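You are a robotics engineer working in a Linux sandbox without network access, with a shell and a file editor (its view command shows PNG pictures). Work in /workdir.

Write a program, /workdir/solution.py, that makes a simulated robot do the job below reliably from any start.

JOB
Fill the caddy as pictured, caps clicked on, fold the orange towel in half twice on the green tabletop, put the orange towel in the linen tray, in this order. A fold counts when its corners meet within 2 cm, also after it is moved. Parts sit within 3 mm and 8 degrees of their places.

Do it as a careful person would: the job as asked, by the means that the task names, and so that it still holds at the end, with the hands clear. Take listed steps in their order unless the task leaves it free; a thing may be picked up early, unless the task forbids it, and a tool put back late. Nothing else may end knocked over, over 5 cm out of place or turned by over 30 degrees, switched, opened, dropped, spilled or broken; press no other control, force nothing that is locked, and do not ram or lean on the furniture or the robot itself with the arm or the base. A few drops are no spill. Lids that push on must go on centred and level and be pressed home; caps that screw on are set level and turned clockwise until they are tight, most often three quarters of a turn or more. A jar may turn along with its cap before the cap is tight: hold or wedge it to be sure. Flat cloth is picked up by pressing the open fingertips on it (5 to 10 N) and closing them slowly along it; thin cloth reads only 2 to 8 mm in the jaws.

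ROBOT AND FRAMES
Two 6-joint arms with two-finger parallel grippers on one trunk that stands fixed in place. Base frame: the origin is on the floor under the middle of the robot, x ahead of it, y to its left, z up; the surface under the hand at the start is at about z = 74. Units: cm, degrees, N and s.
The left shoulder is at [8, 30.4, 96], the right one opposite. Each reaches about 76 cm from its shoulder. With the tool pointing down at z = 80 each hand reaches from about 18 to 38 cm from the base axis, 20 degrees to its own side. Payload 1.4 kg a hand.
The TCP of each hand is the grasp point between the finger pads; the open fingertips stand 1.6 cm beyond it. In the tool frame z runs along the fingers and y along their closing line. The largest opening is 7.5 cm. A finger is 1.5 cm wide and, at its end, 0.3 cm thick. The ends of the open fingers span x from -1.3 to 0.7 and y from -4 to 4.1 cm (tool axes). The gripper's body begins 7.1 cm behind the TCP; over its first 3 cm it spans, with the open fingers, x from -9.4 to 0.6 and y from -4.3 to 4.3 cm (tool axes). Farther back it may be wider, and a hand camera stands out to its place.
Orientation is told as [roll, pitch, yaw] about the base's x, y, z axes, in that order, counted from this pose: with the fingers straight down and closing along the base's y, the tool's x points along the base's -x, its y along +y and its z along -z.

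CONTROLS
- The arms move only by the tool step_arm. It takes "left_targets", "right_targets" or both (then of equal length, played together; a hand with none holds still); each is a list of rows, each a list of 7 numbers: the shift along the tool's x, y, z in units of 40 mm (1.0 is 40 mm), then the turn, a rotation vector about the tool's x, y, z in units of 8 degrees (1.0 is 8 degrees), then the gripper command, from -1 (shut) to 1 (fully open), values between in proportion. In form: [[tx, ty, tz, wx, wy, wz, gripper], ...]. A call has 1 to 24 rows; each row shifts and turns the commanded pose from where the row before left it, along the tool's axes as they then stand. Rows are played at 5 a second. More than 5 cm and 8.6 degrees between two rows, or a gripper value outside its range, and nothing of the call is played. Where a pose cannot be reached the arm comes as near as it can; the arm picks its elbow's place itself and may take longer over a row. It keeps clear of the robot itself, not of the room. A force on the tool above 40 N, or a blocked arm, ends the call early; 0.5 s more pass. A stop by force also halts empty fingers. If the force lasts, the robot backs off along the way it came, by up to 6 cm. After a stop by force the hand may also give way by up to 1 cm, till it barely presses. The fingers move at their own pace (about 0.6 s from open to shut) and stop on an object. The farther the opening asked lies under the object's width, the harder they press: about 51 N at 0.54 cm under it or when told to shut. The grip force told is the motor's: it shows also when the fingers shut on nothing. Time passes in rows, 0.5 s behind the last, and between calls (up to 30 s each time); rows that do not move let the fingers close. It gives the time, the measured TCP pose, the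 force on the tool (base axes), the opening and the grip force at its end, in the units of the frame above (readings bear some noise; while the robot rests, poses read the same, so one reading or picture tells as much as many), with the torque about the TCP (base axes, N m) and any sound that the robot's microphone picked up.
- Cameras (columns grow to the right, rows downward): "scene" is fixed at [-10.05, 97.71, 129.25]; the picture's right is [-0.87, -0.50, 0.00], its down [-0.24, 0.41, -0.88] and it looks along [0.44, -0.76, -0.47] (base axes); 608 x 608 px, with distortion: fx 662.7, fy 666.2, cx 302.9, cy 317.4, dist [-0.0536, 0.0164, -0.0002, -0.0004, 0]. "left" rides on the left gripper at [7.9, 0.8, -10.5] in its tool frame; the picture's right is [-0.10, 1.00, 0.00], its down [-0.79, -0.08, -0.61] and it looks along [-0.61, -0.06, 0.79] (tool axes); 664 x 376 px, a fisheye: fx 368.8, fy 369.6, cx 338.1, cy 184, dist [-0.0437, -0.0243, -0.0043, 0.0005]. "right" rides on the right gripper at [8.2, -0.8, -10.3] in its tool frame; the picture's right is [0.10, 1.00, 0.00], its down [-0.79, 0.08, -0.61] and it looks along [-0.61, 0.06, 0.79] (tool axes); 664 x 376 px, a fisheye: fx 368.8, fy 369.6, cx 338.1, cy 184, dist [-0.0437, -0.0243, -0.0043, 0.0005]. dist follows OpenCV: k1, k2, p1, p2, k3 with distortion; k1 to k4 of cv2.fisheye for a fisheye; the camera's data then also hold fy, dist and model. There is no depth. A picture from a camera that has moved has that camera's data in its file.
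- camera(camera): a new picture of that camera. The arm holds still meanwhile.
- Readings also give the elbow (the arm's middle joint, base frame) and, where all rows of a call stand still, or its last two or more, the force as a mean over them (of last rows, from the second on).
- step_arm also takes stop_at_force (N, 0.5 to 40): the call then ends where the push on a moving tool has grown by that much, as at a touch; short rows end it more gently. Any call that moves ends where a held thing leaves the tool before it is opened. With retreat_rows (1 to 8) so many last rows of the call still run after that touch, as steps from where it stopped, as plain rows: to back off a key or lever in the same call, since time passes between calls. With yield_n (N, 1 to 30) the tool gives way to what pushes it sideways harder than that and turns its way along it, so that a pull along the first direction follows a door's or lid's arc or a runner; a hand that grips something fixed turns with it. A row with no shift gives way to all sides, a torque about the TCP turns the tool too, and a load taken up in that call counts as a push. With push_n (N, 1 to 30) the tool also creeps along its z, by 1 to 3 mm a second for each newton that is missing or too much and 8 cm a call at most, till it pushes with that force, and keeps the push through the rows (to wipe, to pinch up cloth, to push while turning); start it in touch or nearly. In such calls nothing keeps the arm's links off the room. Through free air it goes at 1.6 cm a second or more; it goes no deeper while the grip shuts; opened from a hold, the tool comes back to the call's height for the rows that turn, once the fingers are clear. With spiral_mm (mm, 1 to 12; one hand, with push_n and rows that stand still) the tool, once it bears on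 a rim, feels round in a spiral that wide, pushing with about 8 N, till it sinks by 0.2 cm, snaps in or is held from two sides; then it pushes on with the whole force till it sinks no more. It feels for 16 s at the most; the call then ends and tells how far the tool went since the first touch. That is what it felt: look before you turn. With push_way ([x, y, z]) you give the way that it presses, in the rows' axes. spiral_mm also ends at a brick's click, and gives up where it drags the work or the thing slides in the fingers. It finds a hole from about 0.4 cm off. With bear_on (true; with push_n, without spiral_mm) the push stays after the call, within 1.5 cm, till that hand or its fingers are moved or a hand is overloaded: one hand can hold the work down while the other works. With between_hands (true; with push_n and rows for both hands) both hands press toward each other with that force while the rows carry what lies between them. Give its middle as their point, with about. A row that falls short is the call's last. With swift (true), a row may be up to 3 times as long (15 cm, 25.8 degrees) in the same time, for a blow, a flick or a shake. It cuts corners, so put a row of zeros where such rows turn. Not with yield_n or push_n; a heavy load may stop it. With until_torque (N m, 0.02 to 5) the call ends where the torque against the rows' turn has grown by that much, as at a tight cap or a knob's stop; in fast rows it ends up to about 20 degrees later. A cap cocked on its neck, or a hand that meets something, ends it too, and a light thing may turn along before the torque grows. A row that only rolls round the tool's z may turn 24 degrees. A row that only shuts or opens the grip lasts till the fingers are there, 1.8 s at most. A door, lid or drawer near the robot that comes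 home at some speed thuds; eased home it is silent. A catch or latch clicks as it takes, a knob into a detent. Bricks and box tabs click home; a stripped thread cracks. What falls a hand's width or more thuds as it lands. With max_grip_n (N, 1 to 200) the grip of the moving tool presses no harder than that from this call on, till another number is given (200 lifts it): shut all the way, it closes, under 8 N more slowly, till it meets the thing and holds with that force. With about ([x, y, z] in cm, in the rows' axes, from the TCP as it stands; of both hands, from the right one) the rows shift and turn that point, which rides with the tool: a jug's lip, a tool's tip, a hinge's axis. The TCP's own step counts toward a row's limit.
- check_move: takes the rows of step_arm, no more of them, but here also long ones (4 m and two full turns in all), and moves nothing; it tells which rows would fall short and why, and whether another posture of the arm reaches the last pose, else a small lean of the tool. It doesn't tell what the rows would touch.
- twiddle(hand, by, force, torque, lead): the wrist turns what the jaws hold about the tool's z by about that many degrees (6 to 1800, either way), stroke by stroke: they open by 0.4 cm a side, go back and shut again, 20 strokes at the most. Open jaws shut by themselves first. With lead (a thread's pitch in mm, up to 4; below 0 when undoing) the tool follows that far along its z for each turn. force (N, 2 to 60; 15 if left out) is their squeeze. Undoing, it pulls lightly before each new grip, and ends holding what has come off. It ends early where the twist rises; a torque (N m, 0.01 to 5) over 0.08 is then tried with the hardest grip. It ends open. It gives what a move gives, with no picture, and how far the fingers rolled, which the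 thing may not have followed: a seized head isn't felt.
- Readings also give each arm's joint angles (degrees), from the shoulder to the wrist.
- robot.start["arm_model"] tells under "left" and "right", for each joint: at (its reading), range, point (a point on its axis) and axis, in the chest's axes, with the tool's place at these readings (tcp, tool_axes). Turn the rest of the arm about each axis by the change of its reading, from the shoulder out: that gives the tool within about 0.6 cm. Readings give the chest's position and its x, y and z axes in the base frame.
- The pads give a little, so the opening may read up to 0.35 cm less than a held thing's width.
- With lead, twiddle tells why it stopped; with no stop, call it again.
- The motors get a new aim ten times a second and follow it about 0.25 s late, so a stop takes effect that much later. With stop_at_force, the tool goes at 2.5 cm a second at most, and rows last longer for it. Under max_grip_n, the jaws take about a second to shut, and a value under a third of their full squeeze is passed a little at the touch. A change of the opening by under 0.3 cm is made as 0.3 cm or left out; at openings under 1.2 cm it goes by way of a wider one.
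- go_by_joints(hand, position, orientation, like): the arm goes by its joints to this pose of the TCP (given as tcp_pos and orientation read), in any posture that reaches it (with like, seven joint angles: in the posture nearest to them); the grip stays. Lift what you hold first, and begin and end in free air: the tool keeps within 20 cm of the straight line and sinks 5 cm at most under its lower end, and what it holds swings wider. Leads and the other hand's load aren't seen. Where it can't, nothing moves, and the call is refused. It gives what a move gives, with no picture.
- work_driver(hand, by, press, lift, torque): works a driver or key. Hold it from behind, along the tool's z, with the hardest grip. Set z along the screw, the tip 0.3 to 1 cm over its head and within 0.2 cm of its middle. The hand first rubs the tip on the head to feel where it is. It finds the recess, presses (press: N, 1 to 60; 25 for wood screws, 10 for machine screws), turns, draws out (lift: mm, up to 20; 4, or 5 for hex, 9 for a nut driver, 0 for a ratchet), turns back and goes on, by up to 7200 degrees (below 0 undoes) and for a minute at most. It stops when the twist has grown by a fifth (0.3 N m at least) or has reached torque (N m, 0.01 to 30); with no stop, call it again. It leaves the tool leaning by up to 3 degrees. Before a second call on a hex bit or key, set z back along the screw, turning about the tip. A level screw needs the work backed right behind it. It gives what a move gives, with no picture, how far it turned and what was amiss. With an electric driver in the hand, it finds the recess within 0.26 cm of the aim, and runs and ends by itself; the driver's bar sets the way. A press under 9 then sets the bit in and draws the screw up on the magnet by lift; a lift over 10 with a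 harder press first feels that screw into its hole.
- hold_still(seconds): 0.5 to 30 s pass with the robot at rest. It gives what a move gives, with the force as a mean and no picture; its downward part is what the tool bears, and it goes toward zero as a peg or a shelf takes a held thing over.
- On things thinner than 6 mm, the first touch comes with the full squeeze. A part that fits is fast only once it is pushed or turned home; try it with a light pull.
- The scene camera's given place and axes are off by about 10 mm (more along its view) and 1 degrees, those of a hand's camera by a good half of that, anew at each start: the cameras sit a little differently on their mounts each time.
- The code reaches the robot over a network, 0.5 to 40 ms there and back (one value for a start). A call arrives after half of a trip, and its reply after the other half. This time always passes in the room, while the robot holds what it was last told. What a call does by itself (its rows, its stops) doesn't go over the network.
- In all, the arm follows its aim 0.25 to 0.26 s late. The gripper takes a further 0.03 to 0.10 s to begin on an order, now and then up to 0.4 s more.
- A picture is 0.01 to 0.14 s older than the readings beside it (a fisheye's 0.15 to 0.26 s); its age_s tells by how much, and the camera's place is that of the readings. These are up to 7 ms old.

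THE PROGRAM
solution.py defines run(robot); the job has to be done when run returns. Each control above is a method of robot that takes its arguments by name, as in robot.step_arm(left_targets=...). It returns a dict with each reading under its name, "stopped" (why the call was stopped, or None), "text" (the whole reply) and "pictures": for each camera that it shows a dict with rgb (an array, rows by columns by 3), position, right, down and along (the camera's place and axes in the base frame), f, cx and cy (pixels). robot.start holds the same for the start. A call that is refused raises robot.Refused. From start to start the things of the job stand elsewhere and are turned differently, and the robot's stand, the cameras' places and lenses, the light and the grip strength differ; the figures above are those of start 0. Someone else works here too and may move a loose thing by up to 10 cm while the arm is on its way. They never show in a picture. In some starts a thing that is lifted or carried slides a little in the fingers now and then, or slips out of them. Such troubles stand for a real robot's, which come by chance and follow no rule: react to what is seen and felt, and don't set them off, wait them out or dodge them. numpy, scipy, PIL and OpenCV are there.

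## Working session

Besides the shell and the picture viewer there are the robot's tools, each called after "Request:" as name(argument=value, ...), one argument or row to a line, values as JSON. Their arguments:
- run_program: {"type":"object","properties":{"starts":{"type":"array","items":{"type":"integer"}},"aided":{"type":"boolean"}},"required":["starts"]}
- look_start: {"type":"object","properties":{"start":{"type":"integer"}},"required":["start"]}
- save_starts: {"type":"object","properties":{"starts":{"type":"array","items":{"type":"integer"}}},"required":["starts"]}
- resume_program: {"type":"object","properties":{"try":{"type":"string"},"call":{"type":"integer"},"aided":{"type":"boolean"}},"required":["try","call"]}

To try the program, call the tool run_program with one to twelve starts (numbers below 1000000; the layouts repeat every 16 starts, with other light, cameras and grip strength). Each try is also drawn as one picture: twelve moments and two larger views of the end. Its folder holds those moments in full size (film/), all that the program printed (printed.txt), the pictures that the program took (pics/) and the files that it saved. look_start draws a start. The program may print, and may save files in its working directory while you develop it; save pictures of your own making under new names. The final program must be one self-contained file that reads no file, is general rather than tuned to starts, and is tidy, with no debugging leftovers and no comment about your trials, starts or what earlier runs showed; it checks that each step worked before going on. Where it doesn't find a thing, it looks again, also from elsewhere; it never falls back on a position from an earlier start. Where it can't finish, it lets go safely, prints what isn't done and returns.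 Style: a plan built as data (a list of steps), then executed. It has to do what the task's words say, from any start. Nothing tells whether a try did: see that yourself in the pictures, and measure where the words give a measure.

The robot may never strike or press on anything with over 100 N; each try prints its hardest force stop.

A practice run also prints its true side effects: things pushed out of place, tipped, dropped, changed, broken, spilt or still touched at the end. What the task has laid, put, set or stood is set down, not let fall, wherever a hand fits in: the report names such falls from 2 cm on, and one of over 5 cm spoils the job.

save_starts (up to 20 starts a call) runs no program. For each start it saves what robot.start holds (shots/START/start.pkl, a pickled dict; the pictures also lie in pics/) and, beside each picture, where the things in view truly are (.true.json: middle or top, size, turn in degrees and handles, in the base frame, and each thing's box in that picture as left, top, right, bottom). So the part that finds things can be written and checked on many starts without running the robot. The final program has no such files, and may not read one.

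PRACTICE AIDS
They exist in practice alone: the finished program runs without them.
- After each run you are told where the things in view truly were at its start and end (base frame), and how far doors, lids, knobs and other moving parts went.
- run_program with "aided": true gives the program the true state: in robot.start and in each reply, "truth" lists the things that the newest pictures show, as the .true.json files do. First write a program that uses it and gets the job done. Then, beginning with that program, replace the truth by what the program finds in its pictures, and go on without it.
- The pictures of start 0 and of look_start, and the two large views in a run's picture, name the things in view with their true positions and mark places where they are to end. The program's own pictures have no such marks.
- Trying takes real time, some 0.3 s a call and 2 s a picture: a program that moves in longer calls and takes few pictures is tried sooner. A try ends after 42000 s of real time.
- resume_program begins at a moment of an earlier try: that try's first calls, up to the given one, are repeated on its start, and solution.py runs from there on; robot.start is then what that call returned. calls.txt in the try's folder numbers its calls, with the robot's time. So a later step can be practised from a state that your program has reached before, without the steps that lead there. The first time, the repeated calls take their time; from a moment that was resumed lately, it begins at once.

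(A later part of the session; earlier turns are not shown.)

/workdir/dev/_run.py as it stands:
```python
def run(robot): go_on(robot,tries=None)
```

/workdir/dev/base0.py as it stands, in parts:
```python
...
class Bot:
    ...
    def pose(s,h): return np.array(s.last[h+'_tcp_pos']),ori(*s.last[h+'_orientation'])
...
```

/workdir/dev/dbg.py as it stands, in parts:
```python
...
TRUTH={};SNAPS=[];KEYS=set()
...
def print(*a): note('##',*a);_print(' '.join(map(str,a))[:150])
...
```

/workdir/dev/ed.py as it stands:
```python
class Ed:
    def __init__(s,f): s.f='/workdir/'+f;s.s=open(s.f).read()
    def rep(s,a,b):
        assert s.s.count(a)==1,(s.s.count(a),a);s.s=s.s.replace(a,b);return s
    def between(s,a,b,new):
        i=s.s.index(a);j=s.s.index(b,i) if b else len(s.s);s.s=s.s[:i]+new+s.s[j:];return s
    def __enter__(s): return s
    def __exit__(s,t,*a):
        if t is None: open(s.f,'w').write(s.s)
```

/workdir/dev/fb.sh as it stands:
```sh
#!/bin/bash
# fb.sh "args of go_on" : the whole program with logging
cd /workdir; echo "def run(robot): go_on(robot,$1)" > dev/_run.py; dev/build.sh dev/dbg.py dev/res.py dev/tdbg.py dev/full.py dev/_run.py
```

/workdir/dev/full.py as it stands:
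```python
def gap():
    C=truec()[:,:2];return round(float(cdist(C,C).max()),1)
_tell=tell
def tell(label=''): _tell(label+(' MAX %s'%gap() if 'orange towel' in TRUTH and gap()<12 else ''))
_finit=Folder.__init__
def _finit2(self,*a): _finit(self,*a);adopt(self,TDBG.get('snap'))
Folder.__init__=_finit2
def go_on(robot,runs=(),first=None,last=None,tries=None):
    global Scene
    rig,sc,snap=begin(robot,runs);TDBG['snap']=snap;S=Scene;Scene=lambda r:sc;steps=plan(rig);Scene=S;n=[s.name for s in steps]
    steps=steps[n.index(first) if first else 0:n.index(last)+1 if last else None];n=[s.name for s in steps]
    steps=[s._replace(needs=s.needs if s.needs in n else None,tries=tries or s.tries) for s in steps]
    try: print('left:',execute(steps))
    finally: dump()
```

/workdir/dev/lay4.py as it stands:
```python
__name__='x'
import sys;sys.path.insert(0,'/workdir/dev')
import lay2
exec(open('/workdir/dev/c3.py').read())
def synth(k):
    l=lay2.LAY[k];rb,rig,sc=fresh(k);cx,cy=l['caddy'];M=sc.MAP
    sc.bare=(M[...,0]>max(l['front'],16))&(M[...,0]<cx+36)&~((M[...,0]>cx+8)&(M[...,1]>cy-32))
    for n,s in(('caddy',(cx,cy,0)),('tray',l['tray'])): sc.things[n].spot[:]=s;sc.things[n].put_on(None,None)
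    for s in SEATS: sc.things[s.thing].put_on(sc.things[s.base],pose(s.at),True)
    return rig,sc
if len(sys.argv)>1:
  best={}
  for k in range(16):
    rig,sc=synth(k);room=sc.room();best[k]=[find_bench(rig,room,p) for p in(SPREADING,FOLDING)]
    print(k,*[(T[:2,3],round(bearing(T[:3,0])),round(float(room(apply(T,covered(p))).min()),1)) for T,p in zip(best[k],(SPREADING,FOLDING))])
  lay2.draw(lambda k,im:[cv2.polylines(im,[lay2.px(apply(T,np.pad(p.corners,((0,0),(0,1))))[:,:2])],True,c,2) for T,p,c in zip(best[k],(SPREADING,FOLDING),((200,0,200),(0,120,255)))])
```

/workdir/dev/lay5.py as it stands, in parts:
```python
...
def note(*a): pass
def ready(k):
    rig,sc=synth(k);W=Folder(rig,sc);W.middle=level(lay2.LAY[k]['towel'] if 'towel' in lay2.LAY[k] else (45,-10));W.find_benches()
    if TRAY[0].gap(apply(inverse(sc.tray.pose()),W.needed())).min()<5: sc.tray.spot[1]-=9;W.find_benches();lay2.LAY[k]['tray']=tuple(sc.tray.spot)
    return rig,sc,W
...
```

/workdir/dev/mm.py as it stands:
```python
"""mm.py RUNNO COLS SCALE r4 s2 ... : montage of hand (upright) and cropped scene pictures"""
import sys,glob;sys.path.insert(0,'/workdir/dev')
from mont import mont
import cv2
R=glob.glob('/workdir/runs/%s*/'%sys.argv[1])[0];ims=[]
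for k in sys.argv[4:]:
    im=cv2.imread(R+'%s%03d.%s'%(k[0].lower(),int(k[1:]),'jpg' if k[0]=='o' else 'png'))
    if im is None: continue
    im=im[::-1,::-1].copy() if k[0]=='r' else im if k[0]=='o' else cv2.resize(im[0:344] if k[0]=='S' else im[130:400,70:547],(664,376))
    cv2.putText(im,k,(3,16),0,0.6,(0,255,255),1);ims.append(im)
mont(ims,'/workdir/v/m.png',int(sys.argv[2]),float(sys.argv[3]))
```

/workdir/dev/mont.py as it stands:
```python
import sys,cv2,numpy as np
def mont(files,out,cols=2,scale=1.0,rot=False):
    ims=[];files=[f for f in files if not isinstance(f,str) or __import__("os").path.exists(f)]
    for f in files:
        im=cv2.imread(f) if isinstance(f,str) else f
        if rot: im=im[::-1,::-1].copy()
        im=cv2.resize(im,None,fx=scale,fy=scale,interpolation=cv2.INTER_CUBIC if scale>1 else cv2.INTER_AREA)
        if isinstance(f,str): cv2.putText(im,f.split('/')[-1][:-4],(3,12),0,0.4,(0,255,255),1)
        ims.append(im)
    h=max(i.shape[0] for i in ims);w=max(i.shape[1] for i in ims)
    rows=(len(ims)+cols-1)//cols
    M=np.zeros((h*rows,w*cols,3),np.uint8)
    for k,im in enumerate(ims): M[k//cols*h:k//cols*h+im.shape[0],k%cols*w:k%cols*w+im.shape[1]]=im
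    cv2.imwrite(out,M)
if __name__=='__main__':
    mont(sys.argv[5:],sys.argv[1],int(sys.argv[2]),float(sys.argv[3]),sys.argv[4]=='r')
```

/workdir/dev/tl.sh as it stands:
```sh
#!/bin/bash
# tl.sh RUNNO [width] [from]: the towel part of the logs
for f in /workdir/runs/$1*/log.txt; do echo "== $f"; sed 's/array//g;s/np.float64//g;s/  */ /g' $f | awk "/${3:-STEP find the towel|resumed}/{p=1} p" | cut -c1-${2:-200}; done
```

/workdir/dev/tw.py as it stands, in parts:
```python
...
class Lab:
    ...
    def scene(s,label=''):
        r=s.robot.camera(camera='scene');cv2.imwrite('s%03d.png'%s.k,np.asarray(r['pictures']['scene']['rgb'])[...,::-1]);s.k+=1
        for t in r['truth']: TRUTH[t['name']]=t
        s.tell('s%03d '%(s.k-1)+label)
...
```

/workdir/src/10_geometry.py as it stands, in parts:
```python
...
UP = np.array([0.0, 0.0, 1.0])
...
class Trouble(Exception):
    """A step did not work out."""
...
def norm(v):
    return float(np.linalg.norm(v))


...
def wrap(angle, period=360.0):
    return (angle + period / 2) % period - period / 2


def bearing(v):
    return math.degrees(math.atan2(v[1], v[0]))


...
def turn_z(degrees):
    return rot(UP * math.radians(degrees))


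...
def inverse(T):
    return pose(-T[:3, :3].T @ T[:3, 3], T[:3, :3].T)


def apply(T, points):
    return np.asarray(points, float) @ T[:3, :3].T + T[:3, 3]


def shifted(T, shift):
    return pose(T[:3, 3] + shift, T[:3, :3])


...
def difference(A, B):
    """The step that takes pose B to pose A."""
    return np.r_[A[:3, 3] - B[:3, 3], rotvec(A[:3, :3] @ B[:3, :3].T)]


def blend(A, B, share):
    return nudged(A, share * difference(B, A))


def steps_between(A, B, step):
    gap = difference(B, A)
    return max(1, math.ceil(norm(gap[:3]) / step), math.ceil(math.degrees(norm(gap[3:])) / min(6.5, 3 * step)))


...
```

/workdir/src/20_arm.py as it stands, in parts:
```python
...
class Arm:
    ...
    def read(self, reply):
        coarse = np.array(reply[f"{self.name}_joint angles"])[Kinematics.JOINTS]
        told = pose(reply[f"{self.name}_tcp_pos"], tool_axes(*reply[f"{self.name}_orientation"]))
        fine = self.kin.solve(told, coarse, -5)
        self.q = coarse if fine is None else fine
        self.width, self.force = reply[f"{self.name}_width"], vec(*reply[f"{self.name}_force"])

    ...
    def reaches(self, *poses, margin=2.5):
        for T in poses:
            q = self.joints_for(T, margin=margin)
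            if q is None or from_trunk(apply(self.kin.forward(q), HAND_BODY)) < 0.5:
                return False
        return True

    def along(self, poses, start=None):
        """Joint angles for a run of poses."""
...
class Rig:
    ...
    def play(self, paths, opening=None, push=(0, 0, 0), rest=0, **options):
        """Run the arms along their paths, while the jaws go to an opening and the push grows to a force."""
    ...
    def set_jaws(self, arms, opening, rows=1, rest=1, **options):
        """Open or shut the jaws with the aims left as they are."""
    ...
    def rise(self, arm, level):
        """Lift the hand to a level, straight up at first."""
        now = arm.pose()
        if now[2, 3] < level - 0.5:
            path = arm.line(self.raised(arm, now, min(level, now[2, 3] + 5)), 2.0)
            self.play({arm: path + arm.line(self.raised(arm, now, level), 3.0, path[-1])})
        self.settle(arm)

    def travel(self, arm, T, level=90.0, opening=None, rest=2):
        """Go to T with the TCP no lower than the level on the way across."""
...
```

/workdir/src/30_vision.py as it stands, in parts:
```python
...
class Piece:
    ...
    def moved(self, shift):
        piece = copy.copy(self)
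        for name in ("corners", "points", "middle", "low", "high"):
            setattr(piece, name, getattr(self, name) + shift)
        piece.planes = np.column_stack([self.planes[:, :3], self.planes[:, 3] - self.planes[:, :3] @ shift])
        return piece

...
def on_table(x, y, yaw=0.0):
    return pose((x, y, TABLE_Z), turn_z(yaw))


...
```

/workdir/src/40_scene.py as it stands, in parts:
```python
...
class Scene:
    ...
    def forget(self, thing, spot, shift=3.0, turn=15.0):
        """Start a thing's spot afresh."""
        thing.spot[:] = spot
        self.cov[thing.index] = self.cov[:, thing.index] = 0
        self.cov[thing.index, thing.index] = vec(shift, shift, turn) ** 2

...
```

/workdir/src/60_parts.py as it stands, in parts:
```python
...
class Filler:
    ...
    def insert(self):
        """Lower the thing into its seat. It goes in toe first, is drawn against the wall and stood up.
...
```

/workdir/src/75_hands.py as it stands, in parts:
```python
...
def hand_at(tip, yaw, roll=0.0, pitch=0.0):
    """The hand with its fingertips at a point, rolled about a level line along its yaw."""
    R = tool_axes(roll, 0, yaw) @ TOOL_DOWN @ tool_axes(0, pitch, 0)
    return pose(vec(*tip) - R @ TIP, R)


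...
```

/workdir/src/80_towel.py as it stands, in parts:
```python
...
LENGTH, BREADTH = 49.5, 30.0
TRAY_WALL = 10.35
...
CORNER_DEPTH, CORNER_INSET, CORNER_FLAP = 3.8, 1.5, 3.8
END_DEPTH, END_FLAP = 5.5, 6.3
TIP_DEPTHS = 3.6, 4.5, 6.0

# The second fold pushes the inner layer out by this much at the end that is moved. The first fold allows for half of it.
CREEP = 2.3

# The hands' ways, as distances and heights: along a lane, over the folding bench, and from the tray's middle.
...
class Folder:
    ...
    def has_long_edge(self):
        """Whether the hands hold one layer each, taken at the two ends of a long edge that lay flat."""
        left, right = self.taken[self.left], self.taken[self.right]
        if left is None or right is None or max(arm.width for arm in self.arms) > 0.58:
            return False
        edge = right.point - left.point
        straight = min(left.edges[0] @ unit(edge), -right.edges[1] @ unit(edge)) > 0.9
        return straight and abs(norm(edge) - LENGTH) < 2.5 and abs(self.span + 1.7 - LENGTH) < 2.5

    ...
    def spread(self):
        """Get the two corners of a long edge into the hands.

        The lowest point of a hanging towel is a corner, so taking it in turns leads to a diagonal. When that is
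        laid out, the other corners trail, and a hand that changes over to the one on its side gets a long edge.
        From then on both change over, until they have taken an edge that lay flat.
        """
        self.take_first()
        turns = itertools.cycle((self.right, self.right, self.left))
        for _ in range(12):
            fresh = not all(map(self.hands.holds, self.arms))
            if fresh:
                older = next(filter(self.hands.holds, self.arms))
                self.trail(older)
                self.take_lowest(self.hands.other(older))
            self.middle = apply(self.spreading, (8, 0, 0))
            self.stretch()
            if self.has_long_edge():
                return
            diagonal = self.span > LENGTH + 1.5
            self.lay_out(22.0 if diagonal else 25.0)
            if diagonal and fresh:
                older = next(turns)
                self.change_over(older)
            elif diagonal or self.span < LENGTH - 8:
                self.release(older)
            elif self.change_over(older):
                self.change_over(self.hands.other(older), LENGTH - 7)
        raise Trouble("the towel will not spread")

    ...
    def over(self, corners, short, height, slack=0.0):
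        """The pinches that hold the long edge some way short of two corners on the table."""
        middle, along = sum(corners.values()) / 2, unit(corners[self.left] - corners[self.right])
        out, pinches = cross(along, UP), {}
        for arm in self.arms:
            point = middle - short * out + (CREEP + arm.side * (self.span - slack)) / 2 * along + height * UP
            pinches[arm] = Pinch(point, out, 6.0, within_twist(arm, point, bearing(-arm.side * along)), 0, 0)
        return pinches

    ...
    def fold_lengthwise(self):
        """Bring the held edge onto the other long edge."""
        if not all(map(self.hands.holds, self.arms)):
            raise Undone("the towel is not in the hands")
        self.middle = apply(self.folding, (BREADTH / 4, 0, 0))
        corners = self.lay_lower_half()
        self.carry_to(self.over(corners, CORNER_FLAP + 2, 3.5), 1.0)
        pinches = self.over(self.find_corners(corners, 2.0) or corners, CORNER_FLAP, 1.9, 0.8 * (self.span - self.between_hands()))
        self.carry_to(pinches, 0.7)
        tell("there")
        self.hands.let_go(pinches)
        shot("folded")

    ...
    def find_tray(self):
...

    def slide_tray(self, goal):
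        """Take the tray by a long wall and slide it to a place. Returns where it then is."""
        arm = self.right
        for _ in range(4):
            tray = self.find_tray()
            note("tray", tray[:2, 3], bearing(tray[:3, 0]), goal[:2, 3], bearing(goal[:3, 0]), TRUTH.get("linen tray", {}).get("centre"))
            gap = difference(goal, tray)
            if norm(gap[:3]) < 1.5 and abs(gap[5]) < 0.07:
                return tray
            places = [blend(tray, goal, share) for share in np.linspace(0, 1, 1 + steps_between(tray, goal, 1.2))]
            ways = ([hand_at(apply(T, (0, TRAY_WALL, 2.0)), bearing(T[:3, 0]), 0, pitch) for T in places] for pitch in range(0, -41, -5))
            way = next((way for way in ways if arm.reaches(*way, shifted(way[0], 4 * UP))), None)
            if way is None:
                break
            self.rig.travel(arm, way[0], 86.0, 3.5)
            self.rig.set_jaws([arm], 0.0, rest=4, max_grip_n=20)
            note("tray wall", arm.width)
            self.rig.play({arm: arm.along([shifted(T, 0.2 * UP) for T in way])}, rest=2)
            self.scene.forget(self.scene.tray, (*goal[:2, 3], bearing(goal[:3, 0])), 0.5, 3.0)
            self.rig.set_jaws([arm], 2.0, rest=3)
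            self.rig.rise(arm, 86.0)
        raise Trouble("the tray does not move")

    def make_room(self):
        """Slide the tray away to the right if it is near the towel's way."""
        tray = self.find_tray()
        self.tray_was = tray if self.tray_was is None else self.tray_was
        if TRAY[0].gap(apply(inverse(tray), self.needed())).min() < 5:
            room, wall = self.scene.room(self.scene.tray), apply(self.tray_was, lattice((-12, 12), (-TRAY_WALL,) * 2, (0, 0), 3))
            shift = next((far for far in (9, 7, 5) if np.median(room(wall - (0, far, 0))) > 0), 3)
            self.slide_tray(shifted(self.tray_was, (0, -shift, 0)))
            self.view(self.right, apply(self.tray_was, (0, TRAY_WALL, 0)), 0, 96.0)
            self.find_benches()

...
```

```bash
cd /workdir && python3 - <<'P'
import sys; sys.path.insert(0,'dev')
from ed import Ed
with Ed('src/80_towel.py') as e:
    e.rep("""END_DEPTH, END_FLAP = 5.5, 6.3
TIP_DEPTHS = 3.6, 4.5, 6.0

# The second fold pushes the inner layer out by this much at the end that is moved. The first fold allows for half of it.
CREEP = 2.3
""","""END_DEPTH, END_FLAP = 5.5, 5.7
TIP_DEPTHS = 3.6, 4.5, 6.0

# The widths between which the jaws hold a whole loop of one layer, and the flap of a loop that has slipped.
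FULL_LOOP, SLIPPED_FLAP = (0.36, 0.58), 3.1

# The second fold pushes the inner layer out at the end that is moved. The first fold lays it back by about half of that.
ALLOWANCE = 1.55
""")
    e.rep("""max(arm.width for arm in self.arms) > 0.58:""","""max(arm.width for arm in self.arms) > FULL_LOOP[1]:""")
    e.rep("""        turns = itertools.cycle((self.right, self.right, self.left))
""","""        turns, holds = itertools.cycle((self.right, self.right, self.left)), itertools.count(1)
""")
    e.rep("""            if self.has_long_edge():
                return""","""            if self.has_long_edge() and (min(arm.width for arm in self.arms) > FULL_LOOP[0] or next(holds) > 2):
                return""")
    e.rep("for _ in range(12):\n            fresh","for _ in range(16):\n            fresh")
    e.rep('''        """The pinches that hold the long edge some way short of two corners on the table."""''',
          '''        """The pinches from which the long edge would fall some way short of two corners on the table."""''')
    e.rep("""            point = middle - short * out + (CREEP + arm.side * (self.span - slack)) / 2 * along + height * UP
""","""            flap = CORNER_FLAP if arm.width > FULL_LOOP[0] else SLIPPED_FLAP
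            point = middle - (flap + short) * out + (ALLOWANCE + arm.side * (self.span - slack) / 2) * along + height * UP
""")
    e.rep("self.over(corners, CORNER_FLAP + 2, 3.5)","self.over(corners, 2.0, 3.5)")
    e.rep("or corners, CORNER_FLAP, 1.9,","or corners, 0.0, 1.9,")
    e.rep("""            ways = ([hand_at(apply(T, (0, TRAY_WALL, 2.0)), bearing(T[:3, 0]), 0, pitch) for T in places] for pitch in range(0, -41, -5))
""","""            ways = ([hand_at(apply(T, (0, side * TRAY_WALL, 2.0)), bearing(T[:3, 0]), 0, pitch) for T in places]
                    for pitch in range(0, -41, -5) for side in (1, -1))
""")
    e.rep("shifted(way[0], 4 * UP))), None)","shifted(way[0], 4 * UP), shifted(way[-1], 4 * UP))), None)")
P
cat > dev/lay8.py <<'P'
NODRAW=1
exec(open('/workdir/dev/lay5.py').read())
def ways(arm,tray,goal):
    places=[blend(tray,goal,s) for s in np.linspace(0,1,1+steps_between(tray,goal,3))];o=[]
    for side in (1,-1):
        ok=[p for p in range(0,-41,-5) for w in [[hand_at(apply(T,(0,side*TRAY_WALL,2.0)),bearing(T[:3,0]),0,p) for T in places]] if arm.reaches(*w,shifted(w[0],4*UP),shifted(w[-1],4*UP))]
        o.append((ok[0],ok[-1]) if ok else None)
    return o
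for k in range(16):
    was=lay2.LAY[k]['tray'];was=on_table(was[0],was[1],wrap(was[2]+45,180)-45)
    rig,sc,W=ready(k);t=sc.tray.spot;now=on_table(t[0],t[1],wrap(t[2]+45,180)-45)
    goal=W.folding@pose((BREADTH/4,0,0),turn_z(-90))@pose((22,0,0))
    print(k,was[:2,3].round(),round(bearing(was[:3,0])),goal[:2,3].round(),round(bearing(goal[:3,0])),ways(rig.right,was,now),[ways(rig.right,now,shifted(goal,(d,0,0))) for d in (-3,3)],[ways(rig.right,shifted(goal,(d,0,0)),was) for d in (-3,3)])
P
python3 dev/lay8.py 2>&1 | tail -17
```

```text
0 [ 37. -36.] -8 [ 36. -26.] -90 [(0, -40), (0, -40)] [[(0, -40), (0, -20)], [(0, -40), (0, -25)]] [[(0, -40), (0, -20)], [(0, -40), (0, -25)]]
1 [ 41. -39.] -18 [ 36. -26.] -90 [(0, -40), (0, -40)] [[(0, -40), (0, -20)], [(0, -40), (0, -25)]] [[(0, -40), (0, -20)], [(0, -40), (0, -25)]]
2 [ 50. -45.] 6 [ 36. -36.] -90 [(0, -40), (-25, -40)] [[(0, -40), (-25, -40)], [(0, -40), (-25, -40)]] [[(0, -40), (-10, -40)], [(0, -40), (-10, -40)]]
3 [ 37. -48.] -2 [ 36. -37.] -90 [(0, -40), (0, -40)] [[(0, -40), (0, -20)], [(0, -40), (0, -40)]] [[(0, -40), (0, -20)], [(0, -40), (0, -40)]]
4 [ 51. -46.] 19 [ 38. -35.] -90 [(0, -40), (-40, -40)] [[(0, -40), (-40, -40)], [(0, -40), (-40, -40)]] [[(0, -40), (-20, -40)], [(0, -40), (-20, -40)]]
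5 [ 40. -38.] -2 [ 36. -28.] -90 [(0, -40), (0, -40)] [[(0, -40), (0, -25)], [(0, -40), (0, -35)]] [[(0, -40), (0, -25)], [(0, -40), (0, -35)]]
6 [ 42. -57.] 13 [ 35. -40.] -95 [(0, -40), None] [[(0, -40), None], [(0, -40), None]] [[(0, -40), None], [(0, -40), (-15, -40)]]
7 [ 48. -46.] 1 [ 40. -36.] -90 [(0, -40), (-20, -40)] [[(0, -40), (-20, -40)], [(0, -40), (-20, -40)]] [[(0, -40), (-5, -40)], [(0, -40), (-5, -40)]]
8 [ 49. -40.] -6 [ 36. -29.] -90 [(0, -40), (-10, -40)] [[(0, -40), (-10, -30)], [(0, -40), (-10, -35)]] [[(0, -40), (0, -30)], [(0, -40), (0, -35)]]
9 [ 54. -44.] 13 [ 40. -35.] -90 [(0, -40), (-35, -40)] [[(0, -40), (-35, -40)], [(-5, -40), (-35, -40)]] [[(0, -40), (-20, -40)], [(0, -40), (-20, -40)]]
10 [ 56. -46.] 9 [ 40. -37.] -90 [(-10, -40), None] [[(-10, -40), None], [(-10, -40), None]] [[(-5, -40), (-30, -40)], [(-5, -40), (-30, -40)]]
11 [ 52. -50.] -11 [ 40. -37.] -90 [(-10, -40), (-30, -40)] [[(-10, -40), (-30, -40)], [(-10, -40), (-30, -40)]] [[(-5, -40), (-15, -40)], [(-5, -40), (-15, -40)]]
12 [ 46. -58.] 19 [ 35. -40.] -95 [(0, -40), None] [[(0, -40), None], [(0, -40), None]] [[(0, -40), None], [(0, -40), (-40, -40)]]
13 [ 43. -33.] -2 [ 36. -24.] -90 [(0, -40), (0, -40)] [[(0, -35), (0, -15)], [(0, -40), (0, -20)]] [[(0, -35), (0, -15)], [(0, -40), (0, -20)]]
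14 [ 42. -44.] 24 [ 34. -32.] -90 [(0, -40), (-10, -40)] [[(0, -40), None], [(0, -40), (-10, -40)]] [[(0, -40), None], [(0, -40), (0, -40)]]
15 [ 50. -52.] -10 [ 34. -35.] -90 [(-10, -40), (-30, -40)] [[(-10, -40), None], [(-10, -40), (-30, -40)]] [[(0, -40), None], [(0, -40), (-15, -40)]]
```

```bash
cd /workdir && python3 - <<'P'
import sys; sys.path.insert(0,'dev')
from ed import Ed
with Ed('src/80_towel.py') as e:
    a=e.s.index("    def slide_tray(self, goal):");b=e.s.index("    def make_room(self):")
    e.s=e.s[:a]+'''    def wall_grips(self, places):
        """The hand's poses on a long wall of the tray, for as many of the tray's places in a row as one grip will reach."""
        ways = ((hand_at(apply(T, (0, side * TRAY_WALL, 2.0)), bearing(T[:3, 0]), 0, pitch) for T in places)
                for side in (1, -1) for pitch in range(0, -41, -5))
        return max((list(itertools.takewhile(lambda T: self.right.reaches(T, shifted(T, 4 * UP)), way)) for way in ways), key=len)

    def slide_tray(self, goal):
        """Take the tray by a long wall and slide it to a place. Returns where it then is."""
        arm = self.right
        for _ in range(5):
            tray = self.find_tray()
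            note("tray", tray[:2, 3], bearing(tray[:3, 0]), goal[:2, 3], bearing(goal[:3, 0]), TRUTH.get("linen tray", {}).get("centre"))
            gap = difference(goal, tray)
            if norm(gap[:3]) < 1.5 and abs(gap[5]) < 0.07:
                return tray
            places = [blend(tray, goal, share) for share in np.linspace(0, 1, 1 + steps_between(tray, goal, 1.2))]
            way = self.wall_grips(places)
            if len(way) < 2:
                break
            self.rig.travel(arm, way[0], 86.0, 3.5)
            self.rig.set_jaws([arm], 0.0, rest=4, max_grip_n=20)
            note("tray wall", arm.width, len(way), len(places))
            self.rig.play({arm: arm.along([shifted(T, 0.2 * UP) for T in way])}, rest=2)
            reached = places[len(way) - 1]
            self.scene.forget(self.scene.tray, (*reached[:2, 3], bearing(reached[:3, 0])), 0.5, 3.0)
            self.rig.set_jaws([arm], 2.0, rest=3)
            self.rig.rise(arm, 86.0)
        raise Trouble("the tray does not move")

'''+e.s[b:]
P
cat > dev/lay9.py <<'P'
NODRAW=1
exec(open('/workdir/dev/lay5.py').read())
rig,sc,W=ready(1)
def go(tray,goal):
    o=[]
    for _ in range(4):
        places=[blend(tray,goal,s) for s in np.linspace(0,1,1+steps_between(tray,goal,1.2))];t=time.time();w=W.wall_grips(places);o.append((len(w),len(places),round(time.time()-t,1),w and apply(inverse(tray),w[0][:3,3]).round().tolist()))
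        if len(w)<2 or len(w)==len(places): break
        tray=places[len(w)-1]
    return o
for a,b in (((42,-38,-18),(49.6,-25,-72)),((56,-55,9),(50,-35,-70)),((42,-66,13),(50,-38,-70)),((42,-66,13),(30,-40,-105))):
    print(a,b,go(on_table(*a),on_table(*b)),go(on_table(*b),on_table(*a)))
P
dev/fb.sh "tries=None"; python3 dev/lay9.py | tail -4
```

```text
(42, -38, -18) (49.6, -25, -72) [(17, 17, 0.6, [-0.0, -10.0, 4.0])] [(17, 17, 0.3, [-0.0, -10.0, 4.0])]
(56, -55, 9) (50, -35, -70) [(23, 23, 0.3, [-1.0, 10.0, 4.0])] [(23, 23, 0.6, [-1.0, 10.0, 4.0])]
(42, -66, 13) (50, -38, -70) [(26, 26, 0.4, [-1.0, 10.0, 4.0])] [(26, 26, 0.6, [-1.0, 10.0, 4.0])]
(42, -66, 13) (30, -40, -105) [(34, 34, 0.6, [-0.0, 10.0, 4.0])] [(34, 34, 0.6, [-0.0, 10.0, 4.0])]
```

Request:
run_program(
  starts=[68,74],
  aided=true,
)

```text
start 68: the program ran to its end; ended at 1173 s after 674 calls; force stops 0; side effects: none; picture: runs/087_start68/film.png
truly, at the start (base frame, cm): shampoo bottle middle [27.8, 17.7, 79.1], turned 49.0 degrees; shower gel bottle middle [33.2, 44.6, 79.1], turned -77.0 degrees; conditioner bottle middle [30.1, 26.5, 79.1], turned -146.0 degrees; tooth mug middle [29.7, 38.3, 77.5], turned -1.0 degrees; guest soap middle [31.7, 8.3, 75.1], turned 63.0 degrees; small nail brush middle [45.9, 48.0, 75.2], turned 119.0 degrees; shower coin middle [50.6, 10.3, 75.8], turned -77.0 degrees; blue bottle cap middle [47.5, 15.9, 75.0], turned -74.0 degrees; green bottle cap middle [40.4, 38.8, 75.0], turned 72.0 degrees; pink bottle cap middle [36.2, 20.1, 75.0], turned 7.0 degrees; orange towel middle [44.5, -6.0, 76.1], its own corners [[42.2, -0.7, 74.2], [54.1, -11.9, 74.3], [48.4, -18.4, 74.7], [35.1, 3.6, 74.3]], 25% lying open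; green tabletop top [57.0, -6.0, 74.0], turned 90.0 degrees; kit basket top [50.7, -46.2, 74.4], turned -71.0 degrees; token holder middle [50.8, 10.3, 74.7], turned -77.0 degrees; shower caddy middle [55.0, 31.5, 75.7], turned -90.0 degrees; leaflet middle [76.9, 31.5, 87.3], turned -93.0 degrees
truly, at the end (base frame, cm): shampoo bottle middle [58.1, 38.7, 79.9], turned 77.0 degrees; shower gel bottle middle [58.3, 32.6, 79.9], turned -99.0 degrees; conditioner bottle middle [58.3, 26.4, 79.9], turned -147.0 degrees; tooth mug middle [51.9, 39.3, 78.3], turned -12.0 degrees; guest soap middle [51.8, 33.3, 75.9], turned 90.0 degrees; small nail brush middle [51.7, 26.5, 76.0], turned -90.0 degrees; shower coin middle [58.2, 21.9, 76.1], turned -90.0 degrees; blue bottle cap middle [58.1, 38.7, 84.9], turned -57.0 degrees; green bottle cap middle [58.3, 32.6, 84.9], turned 61.0 degrees; pink bottle cap middle [58.3, 26.4, 84.9], turned 16.0 degrees; orange towel middle [49.1, -46.5, 75.6], its own corners [[35.6, -43.8, 75.6], [35.4, -43.7, 76.2], [36.9, -43.1, 76.8], [35.6, -43.8, 75.0]], 26% lying open; green tabletop top [57.0, -6.0, 74.0], turned 90.0 degrees; kit basket top [49.7, -46.8, 74.4], turned -71.0 degrees; linen tray middle [49.7, -46.8, 76.2], turned -71.0 degrees; shower caddy middle [54.9, 31.5, 75.7], turned -90.0 degrees
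brush: stopped in row 7 (left hand): the held thing left the tool; the commanded pose is now the measured one
left: []

start 74: the program ran to its end; ended at 1075 s after 646 calls; force stops 0; side effects: none; picture: runs/087_start74/film.png
truly, at the start (base frame, cm): shampoo bottle middle [43.5, 15.9, 79.1], turned 150.0 degrees; shower gel bottle middle [36.1, 39.2, 79.1], turned -68.0 degrees; conditioner bottle middle [34.0, 21.7, 79.1], turned -30.0 degrees; tooth mug middle [47.8, 49.6, 77.5], turned -149.0 degrees; guest soap middle [46.0, 39.0, 75.1], turned -144.0 degrees; small nail brush middle [35.3, 49.8, 75.2], turned 8.0 degrees; shower coin middle [34.3, 15.4, 75.8], turned -91.0 degrees; blue bottle cap middle [47.1, 59.6, 75.0], turned -149.0 degrees; green bottle cap middle [44.7, 29.3, 75.0], turned -167.0 degrees; pink bottle cap middle [43.6, 9.5, 75.0], turned -108.0 degrees; orange towel middle [48.4, -9.9, 76.1], its own corners [[48.3, -4.1, 74.2], [55.8, -18.5, 74.3], [48.0, -22.5, 75.4], [42.1, 5.3, 74.3]], 26% lying open; green tabletop top [62.0, -1.0, 74.0], turned 90.0 degrees; kit basket top [56.4, -45.9, 74.4], turned -81.0 degrees; token holder middle [34.5, 15.4, 74.7], turned -91.0 degrees; shower caddy middle [60.0, 36.5, 75.7], turned -90.0 degrees
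truly, at the end (base frame, cm): shampoo bottle middle [63.0, 43.7, 79.9], turned 171.0 degrees; shower gel bottle middle [63.1, 37.6, 79.9], turned -69.0 degrees; conditioner bottle middle [63.1, 31.4, 79.9], turned -22.0 degrees; tooth mug middle [56.7, 44.3, 78.3], turned -158.0 degrees; guest soap middle [56.6, 38.2, 75.9], turned -89.0 degrees; small nail brush middle [56.7, 31.5, 76.1], turned 90.0 degrees; shower coin middle [63.1, 26.9, 76.1], turned -89.0 degrees; blue bottle cap middle [63.0, 43.7, 84.9], turned -160.0 degrees; green bottle cap middle [63.1, 37.6, 84.9], turned -157.0 degrees; pink bottle cap middle [63.1, 31.4, 84.9], turned -86.0 degrees; orange towel middle [55.1, -47.6, 75.8], its own corners [[43.5, -41.9, 74.8], [43.9, -42.6, 76.9], [42.0, -46.0, 76.2], [42.7, -49.4, 75.8]], 25% lying open; green tabletop top [62.0, -1.0, 74.0], turned 90.0 degrees; kit basket top [56.1, -46.0, 74.4], turned -82.0 degrees; linen tray middle [56.1, -46.0, 76.2], turned -82.0 degrees; token holder middle [34.2, 15.6, 74.7], turned -91.0 degrees; shower caddy middle [59.8, 36.5, 75.7], turned -90.0 degrees
left: []
```

```bash
cd /workdir && python3 dev/f3.py 087; python3 dev/f1.py | tail -2; dev/tl.sh 087_start74 200 | cut -c1-200; dev/tl.sh 087_start68 200 | grep "span\|pinched\|STEP\|##\|tray\|lying"
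```

```text
runs/087_start68/log.txt
  across         along  1.2  1.5 -0.1  lat -0.2 -0.3 -0.4  up  0.5  1.0  1.9  xy 1.6 3d 1.9
  patted         along  1.2  1.5 -0.2  lat -0.4 -0.2 -0.3  up  0.5  1.0  1.8  xy 1.7 3d 1.9
  spine          along  1.2  1.4 -0.3  lat -0.3 -0.1 -0.3  up  0.5  1.0  1.8  xy 1.7 3d 2.0
  in tray        along -0.1  0.1 -1.5  lat -0.0  0.2  0.3  up  0.6  1.1  1.8  xy 1.6 3d 2.4
runs/087_start74/log.txt
087_start68 | w 0.40/0.40 held(out -0.1 al 1.5 z -0.1) short 3.8 -> out -0.1 al 1.6 z 1.7 flap 3.8 | w 0.40/0.40 held(out 0.1 al 0.1 z 1.6) short 4.0 -> out 0.4 al 1.4 z 1.5 flap 4.4 idx 0 1
087_start74 | w 0.42/0.40 held(out 0.7 al -0.1 z 1.0) short 3.7 -> out -3.8 al 0.6 z 4.6 flap -0.1 | w 0.81/0.45 held(out 0.4 al -1.1 z -0.1) short 4.4 -> out -3.5 al 2.0 z 1.5 flap 1.0 idx 3 2
== /workdir/runs/087_start74/log.txt
 [94 c276] STEP find the towel
 [104 c297] benches [(([37., -3.]), 0, (6.5)), (([30., -7.]), 0, (4.5))] [48.56 -8.38 74. ] [ 56.44 -45.53 9.87]
 [104 c297] STEP slide the tray aside
 [106 c302] tray [ 56.32 -45.53] 9.808285202063871 [ 56.33 -54.54] 9.816675927771541 [56.4, -45.9, 76.2]
 [106 c302] tray wall 0.29 9 9
 [107 c309] tray [ 56.44 -54.18] 10.479617861467887 [ 56.33 -54.54] 9.816675927771541 [56.8, -54.4, 76.2]
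 [108 c311] benches [(([37., -3.]), 0, (6.5)), (([ 31., -14.]), 0, (5.5))] [48.56 -8.38 74. ] [ 56.44 -54.18 10.48]
 [108 c311] STEP stand the coin holder aside
 [111 c317] took 2.94 [6.27 1.38 0.2 ] [ 0.39 -4.95 -1.4 ] [-0. -5. 1.16] [-0.07 -0.12 -0.23]
 [114 c329] STEP spread the towel
 [118 c339] corners left [42. 5.5] [([41.6, 5.5], 95, 0.29, -54)]
 [119 c341] corners left [41.58 5.52] [([41.4, 5.4], 101, 0.32, -57)]
 [119 c341] pinched left [44.54 2.86] -107 0 0.29
 [119 c341] s0 one hand MAX 11.7 33.3 -7.0 106.0 | 37.9 -4.3 79.8 | 45.0 -7.0 91.6 | 34.7 -2.7 131.4 sides 26.7 14.0 41.3 25.8 open 0.13 L 36.3 -3.9 132.3 0.29 R 28.3 -41.9 97.6 7.48
 [119 c341] trailed 39.6 38.3 74.4 | 38.7 1.5 74.3 | 33.6 7.7 75.2 | 44.0 49.8 85.1 sides 36.8 8.1 44.5 16.3 open 0.47 L 43.8 49.6 82.8 0.29 R 28.3 -41.9 97.6 7.48
 [122 c356] pinched right [39.06 5.65] -10 -5 0.33
 [122 c356] span 60.01660745686515 58.91243187070847
 [122 c356] s1 hang 28.0 9.4 78.9 | 25.5 -32.2 100.1 | 21.8 -17.1 79.6 | 26.1 26.1 102.4 sides 46.8 25.7 49.0 28.9 open 0.26 L 25.4 25.2 100.1 0.27 R 24.9 -31.9 100.0 0.33
 [122 c356] s2 laid 37.6 8.9 74.3 | 52.9 -23.7 78.2 | 33.6 -17.1 74.3 | 52.9 17.6 80.6 sides 36.2 20.8 40.2 18.7 open 0.56 L 52.2 16.9 78.0 0.27 R 52.2 -23.2 78.0 0.33
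 [123 c376] corners right [ 35. -21.] [([33.3, -16.6], 90, 0.24, 10)]
 [124 c378] corners right [ 33.34 -16.6 ] [([33.3, -16.5], 90, 0.12, 10)]
 [124 c378] pinched right [ 37.31 -17.47] 55 0 0.4
 [124 c378] span 50.072084330479484 47.46652157265109
 [124 c378] s3 hang 24.0 20.6 75.8 | 24.9 -28.6 77.6 | 25.8 -28.2 103.1 | 25.6 20.9 105.4 sides 49.2 25.5 49.2 29.6 open 0.12 L 25.1 20.0 103.2 0.26 R 25.6 -26.2 103.3 0.4
 [124 c378] s4 laid 31.6 20.9 74.3 | 33.2 -28.3 75.4 | 52.8 -24.9 78.0 | 53.0 17.7 80.6 sides 49.2 20.1 42.7 22.5 open 0.8 L 52.3 17.0 78.1 0.26 R 52.5 -22.8 78.0 0.39
 [125 c397] corners right [ 35. -21.] [([33.1, -28.0], 109, 0.57, 53)]
 [126 c399] corners right [ 33.14 -27.97] [([32.4, -27.6], 108, 0.53, 44)]
 [126 c399] pinched right [ 35.92 -25.54] 98 0 0.42
 [127 c407] corners left [35. 15.] []
 [128 c409] corners left [43. 13.] []
 [128 c409] s5 one hand MAX 10.1 36.8 2.1 92.8 | 34.7 2.5 132.1 | 35.9 8.1 106.8 | 41.4 10.0 81.6 sides 39.4 25.9 25.9 14.5 open 0.15 L 30.6 44.1 97.5 7.48 R 36.5 4.5 131.5 0.4
 [128 c409] trailed 30.9 -20.3 74.3 | 32.8 -50.2 85.6 | 25.7 -37.2 74.3 | 44.2 -1.2 74.4 sides 32.0 18.6 40.5 23.3 open 0.47 L 30.6 44.1 97.5 7.48 R 32.4 -50.0 82.9 0.4
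 [131 c421] pinched left [42.1 -4.37] -23 -5 0.34
 [131 c421] span 59.93581495699349 58.301859120457394
 [131 c421] s6 hang 23.5 9.7 78.7 | 25.6 -31.4 102.7 | 26.3 -16.2 79.7 | 25.2 24.8 101.2 sides 47.6 27.6 46.3 27.2 open 0.24 L 25.2 25.2 100.1 0.29 R 25.2 -30.8 100.0 0.4
 [131 c421] s7 laid 33.6 9.4 74.3 | 52.9 -23.5 81.2 | 39.6 -16.4 74.3 | 52.2 16.6 78.9 sides 38.8 16.6 35.6 20.5 open 0.55 L 52.4 17.1 77.6 0.29 R 52.5 -22.9 78.3 0.4
 [132 c440] corners right [ 35. -21.] [([39.3, -15.8], 90, 0.24, 7)]
 [133 c442] corners right [ 39.32 -15.77] [([39.2, -15.8], 91, 0.2, 7)]
 [133 c442] pinched right [ 43.14 -16.94] 52 0 0.4
 [133 c442] span 47.74751338404401 45.73043202590096
 [133 c442] s8 hang 23.6 -0.3 85.2 | 33.3 -23.8 81.4 | 25.5 -26.8 103.1 | 24.7 19.0 104.1 sides 25.7 23.3 45.8 27.0 open 0.21 L 24.9 19.3 103.0 0.29 R 25.3 -25.1 103.2 0.4
 [133 c442] s9 laid 46.0 0.1 74.3 | 50.5 -28.6 74.3 | 52.6 -24.8 78.1 | 52.3 16.6 79.5 sides 29.1 5.8 41.4 18.4 open 0.38 L 52.4 17.0 78.1 0.29 R 52.3 -22.8 78.1 0.4
 [134 c461] corners right [ 35. -21.] []
 [135 c463] corners right [ 43. -19.] [([44.4, -26.8], 109, 0.61, 40)]
 [136 c465] corners right [ 44.42 -26.77] [([50.1, -28.1], 96, 0.49, 119), ([43.3, -26.0], 110, 0.8, 28)]
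 [136 c465] pinched right [ 47.24 -24.92] 83 0 0.49
 [137 c473] corners left [35. 15.] []
 [138 c475] corners left [43. 13.] []
 [138 c475] s10 one hand 36.2 5.6 89.2 | 34.4 2.7 127.0 | 37.8 1.8 116.1 | 34.0 13.3 85.6 sides 38.0 11.5 32.8 8.8 open 0.12 L 30.6 44.0 97.6 7.5 R 36.5 3.7 132.0 0.46
 [138 c475] trailed 37.9 -15.9 74.3 | 27.9 -51.5 79.2 | 32.6 -42.6 74.3 | 29.7 -4.7 75.1 sides 37.3 11.2 38.0 13.9 open 0.35 L 30.6 44.0 97.6 7.5 R 32.5 -50.1 83.0 0.46
 [141 c487] pinched left [30.09 -8.34] 3 -5 0.43
 [141 c487] span 57.602249167826784 55.38156604787112
 [141 c487] s11 hang 24.3 10.9 76.9 | 23.4 -33.4 95.8 | 27.1 -20.4 85.1 | 25.3 23.4 100.6 sides 48.2 17.2 46.5 26.8 open 0.18 L 25.2 23.7 99.8 0.43 R 25.7 -29.4 100.2 0.45
 [141 c487] s12 laid 33.1 10.3 74.3 | 48.1 -25.8 77.3 | 43.8 -20.7 74.3 | 52.1 16.9 78.9 sides 39.2 7.3 38.8 20.6 open 0.55 L 52.1 17.2 77.9 0.43 R 52.5 -22.8 78.1 0.45
 [142 c506] corners left [35. 15.] [([32.6, 10.3], 93, 0.34, -14)]
 [143 c508] corners left [32.6 10.33] [([32.3, 10.4], 94, 0.27, -14)]
 [143 c508] pinched left [36.4 10.91] -61 0 0.43
 [143 c508] span 49.972849771586695 47.4528978583869
 [143 c508] s13 hang 25.7 21.2 102.6 | 22.4 -27.5 98.8 | 28.2 -31.0 86.3 | 27.0 16.6 77.0 sides 49.0 14.2 48.5 26.0 open 0.16 L 25.1 20.2 102.9 0.43 R 25.6 -26.0 103.4 0.45
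 [143 c508] s14 laid 53.0 17.7 78.2 | 52.2 -27.2 75.7 | 48.6 -28.7 74.3 | 34.1 16.7 74.3 sides 45.0 4.1 47.7 19.3 open 0.64 L 52.4 16.8 78.2 0.42 R 52.7 -22.6 78.2 0.45
 [144 c527] corners left [35. 15.] [([33.7, 17.0], 100, 0.4, -35)]
 [145 c529] corners left [33.73 17.01] [([33.3, 16.8], 102, 0.34, -34)]
 [145 c529] pinched left [37.25 15.65] -85 0 0.42
 [146 c537] corners right [ 35. -21.] [([46.8, -29.9], 103, 0.98, 67)]
 [147 c539] corners right [ 43. -19.] [([46.6, -30.2], 99, 0.74, 69)]
 [148 c541] corners right [ 46.59 -30.19] [([45.2, -29.1], 113, 0.66, 55)]
 [148 c541] pinched right [ 48.19 -26.27] 112 0 0.81
 [148 c541] span 48.718794663670536 46.5715899601484
 [148 c541] STEP fold the towel once
 [148 c541] s15 hang 51.1 8.2 77.9 | 48.3 -41.1 80.6 | 48.5 -38.9 103.7 | 48.1 8.3 104.6 sides 49.5 23.2 47.2 26.9 open 0.11 L 48.1 8.7 103.8 0.42 R 48.1 -37.6 104.0 0.45
 [148 c541] s16 back 47.2 8.7 74.4 | 43.7 -40.7 74.3 | 38.0 -38.4 80.7 | 38.0 8.8 82.0 sides 49.5 8.9 47.2 11.9 open 0.49 L 37.4 8.8 81.0 0.4 R 37.7 -37.1 81.0 0.45
 [149 c554] corners left [46. 10.75] [([46.4, 9.0], 95, 0.24, -136)]
 [150 c555] corners right [ 46. -38.75] [([43.3, -40.3], 91, 0.24, 129)]
 [151 c557] corners left [46.39 9.04] [([46.4, 9.1], 95, 0.28, -136)]
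 [152 c558] corners right [ 43.34 -40.34] [([43.5, -40.4], 92, 0.28, 129)]
 [152 c558] there 47.3 8.4 74.4 | 44.8 -41.2 74.3 | 40.5 -38.0 76.0 | 43.6 9.1 76.8 sides 49.7 5.6 47.2 4.5 open 0.47 L 42.9 9.2 75.8 0.4 R 40.2 -36.9 76.1 0.45
 [152 c558] s17 folded 47.3 8.4 74.4 | 44.9 -41.2 74.3 | 41.5 -39.0 75.5 | 43.5 9.2 78.6 sides 49.7 4.2 48.3 5.7 open 0.47 L 45.4 10.1 78.6 5.97 R 42.9 -37.6 78.6 6.0
 [152 c558] STEP fold the towel again
 [153 c565] rectangle [ 39.68 -14.26 74. ] [0.02 1. 0. ] (53.99667738116958, 14.671877070407676) 0.8536003051618573
 [154 c567] rectangle [ 39.57 -14.26 74. ] [0.02 1. 0. ] (53.99667738116958, 14.442762424120426) 0.8802848697558947
 [155 c569] rectangle [ 39.73 -14.76 74. ] [0.01 1. 0. ] (52.925424323275976, 14.383226343493622) 0.8893403668484671
 [156 c571] end [40.05 9.99] [(74, ([-0.67, 0.49, 0.93])), (34, ([14.3 , 14.49, 14.57])), (34, ([0.68, 0.94, 1.1 ]))]
 [157 c573] end [ 39.41 -39.51] [(88, ([-2.09, 1.23, 1.41])), (34, ([12.43, 12.64, 12.9 ])), (34, ([0.02, 0.08, 0.11]))]
 [157 c573] pinched right [ 39.54 -35.24] -1 0 0.7
 [158 c581] end [41. 10.46] [(95, ([-2.84, -1.28, 0.14])), (42, ([11.22, 13.29, 13.38])), (42, ([-2.33, -0.26, -0.17]))]
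 [158 c581] on the way 47.4 7.4 74.4 | 44.8 -4.7 86.9 | 42.9 -1.8 89.1 | 40.9 8.6 76.5 sides 17.6 4.1 16.5 6.9 open 0.25 L 30.4 43.9 97.4 7.47 R 40.8 -1.6 86.0 0.7
 [159 c583] end [40.72 9.18] [(85, ([-1.35, 0.08, 1.14])), (34, ([13.57, 13.65, 13.7 ])), (34, ([0.02, 0.1 , 0.15]))]
 [159 c583] on the way MAX 8.9 47.4 7.4 74.4 | 45.2 0.6 78.2 | 43.3 3.5 80.5 | 40.9 8.4 76.7 sides 8.1 4.2 6.6 7.0 open 0.24 L 30.4 43.9 97.4 7.47 R 41.2 3.8 77.4 0.7
 [159 c583] across MAX 6.8 47.4 7.3 74.3 | 47.1 6.5 78.3 | 44.8 9.6 75.4 | 40.8 8.9 75.3 sides 4.1 4.8 4.1 6.9 open 0.24 L 30.4 43.9 97.4 7.47 R 41.1 6.8 80.3 6.53
 [159 c583] s18 patted MAX 6.7 47.0 7.3 74.3 | 47.2 7.6 76.0 | 44.1 9.7 75.3 | 40.6 9.0 75.3 sides 1.7 3.8 3.6 6.7 open 0.24 L 30.4 43.9 97.4 7.47 R 46.5 6.7 80.1 0.0
 [159 c583] STEP put the towel in the tray
 [160 c593] rectangle [40.75 -3.25 74. ] [0. 1. 0.] (26.8, 15.8) 0.8513602871717362
 [161 c595] tray [ 56.42 -54.09] 10.641305988096834 [ 40.75 -37.62] -90.0 [56.8, -54.4, 76.2]
 [161 c595] tray wall 0.29 29 29
 [162 c603] tray [ 40.91 -37.84] -88.59576548886061 [ 40.75 -37.62] -90.0 [41.1, -38.2, 76.2]
 [163 c605] end [ 40.75 -15.62] [(186, ([-0.08, 0.2 , 0.84])), (39, ([12.29, 12.56, 13.33])), (35, ([-0.02, 0.36, 0.45]))]
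 [163 c605] pinched right [ 41.11 -10.33] 0 0 1.17
 [163 c605] spine MAX 7.1 47.1 7.2 74.3 | 47.3 6.7 76.0 | 44.2 9.6 75.3 | 40.5 8.9 75.3 sides 1.8 4.3 3.8 6.9 open 0.22 L 30.4 43.9 97.4 7.47 R 41.5 -10.6 76.5 1.17
 [163 c605] s19 in tray MAX 7.5 46.8 -26.2 74.8 | 45.9 -26.5 77.0 | 43.0 -24.1 76.2 | 39.5 -24.4 75.8 sides 2.4 3.8 3.5 7.6 open 0.24 L 30.4 43.9 97.4 7.47 R 41.0 -48.0 79.4 5.54
 [164 c617] lying [-14.82 -9.3 0. ] [12.78 6.89 0. ]
 [164 c617] STEP put the tray back
 [165 c619] tray [ 40.94 -37.88] -88.68976552492867 [ 56.33 -45.54] 9.816675927771541 [41.1, -38.2, 76.2]
 [165 c619] tray wall 0.29 29 29
 [166 c627] tray [ 56.04 -45.57] 8.653803479798908 [ 56.33 -45.54] 9.816675927771541 [56.1, -46.0, 76.2]
 [166 c627] STEP put the coin holder back
 [169 c634] took 2.94 [1.34 6.27 0.22] [ 0.7 -4.99 0.19] [ 0. -5. 1.16] [-0.02 -0.02 -0.1 ]
 [172 c645] STEP take the hands away
 [172 c645] ## left: []
 [89 c257] STEP find the towel
 [99 c278] STEP slide the tray aside
 [101 c283] tray [ 50.57 -46.63] 18.93315694608441 [ 50.5 -55.65] 18.920081877409412 [50.7, -46.2, 76.2]
 [101 c283] tray wall 0.29 9 9
 [102 c290] tray [ 50.88 -55.43] 18.996880386444218 [ 50.5 -55.65] 18.920081877409412 [51.1, -55.1, 76.2]
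 [103 c292] STEP stand the coin holder aside
 [109 c310] STEP spread the towel
 [114 c322] pinched left [39.39 5.21] -101 0 0.47
 [117 c337] pinched right [33.09 5.2 ] -15 -5 0.29
 [117 c337] span 58.19379561642349 56.64635275517566
 [119 c357] pinched right [ 42.26 -24.01] 54 0 0.32
 [119 c357] span 46.494059163527844 44.11839084885638
 [121 c378] pinched right [ 40.68 -32.93] 36 0 0.4
 [125 c398] pinched left [34.73 -1.97] 40 -5 0.43
 [125 c398] span 60.76371943843733 59.18707299165083
 [127 c422] pinched right [ 37.59 -24.39] 53 0 0.32
 [127 c422] span 48.324576288590556 45.90822089411827
 [132 c455] pinched right [47.49 4.86] 6 -10 0.32
 [132 c455] span 62.19092767805317 60.199587703999136
 [134 c477] pinched left [38.79 0.87] -61 0 0.43
 [134 c477] span 46.79618011830391 45.45616792140436
 [136 c498] pinched left [33.96 11.93] -97 0 0.43
 [141 c520] pinched right [39.36 3.24] 9 -5 0.32
 [141 c520] span 60.20374255037818 58.72476334286802
 [143 c541] pinched right [ 35.6 -24.16] 50 0 0.32
 [143 c541] span 48.77769199624699 46.74120204131203
 [145 c562] pinched right [ 32.44 -32.88] 93 0 0.4
 [147 c572] pinched left [34.01 11.9 ] -99 0 0.4
 [147 c572] span 49.99527255718307 47.12714642935737
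 [147 c572] STEP fold the towel once
 [151 c589] STEP fold the towel again
 [154 c600] pinched right [ 38.31 -33.32] -1 0 0.86
 [156 c610] STEP put the towel in the tray
 [158 c622] tray [ 50.86 -55.37] 19.092417215291846 [ 39. -35.88] -90.0 [51.1, -55.1, 76.2]
 [158 c622] tray wall 0.29 32 32
 [159 c630] tray [ 38.8 -36.36] -88.9743282713026 [ 39. -35.88] -90.0 [38.8, -36.3, 76.2]
 [160 c632] pinched right [38.26 -8.72] 0 0 1.19
 [160 c632] s24 in tray MAX 1.6 45.9 -23.7 75.6 | 46.1 -23.5 76.1 | 46.2 -25.1 76.8 | 45.9 -23.6 75.0 sides 0.6 1.7 2.4 0.6 open 0.25 L 30.3 44.1 97.5 7.24 R 38.9 -46.9 79.8 5.44
 [161 c644] lying [-13.3 -7.31 0. ] [13.3 9.48 0. ]
 [161 c644] STEP put the tray back
 [162 c646] tray [ 38.8 -36.41] -88.9562654173366 [ 50.5 -46.65] 18.920081877409412 [38.8, -36.3, 76.2]
 [162 c646] tray wall 0.29 31 31
 [163 c654] tray [ 49.87 -47.07] 18.321049594815918 [ 50.5 -46.65] 18.920081877409412 [49.7, -46.8, 76.2]
 [163 c654] STEP put the coin holder back
 [169 c673] STEP take the hands away
 [169 c673] ## left: []
```

```bash
cd /workdir && python3 dev/mm.py 087_start74 3 0.8 S4 r127 r128 S13 S14 r145 r148 S15 r151 r152 r156 r157
```

```text
(no output)
```

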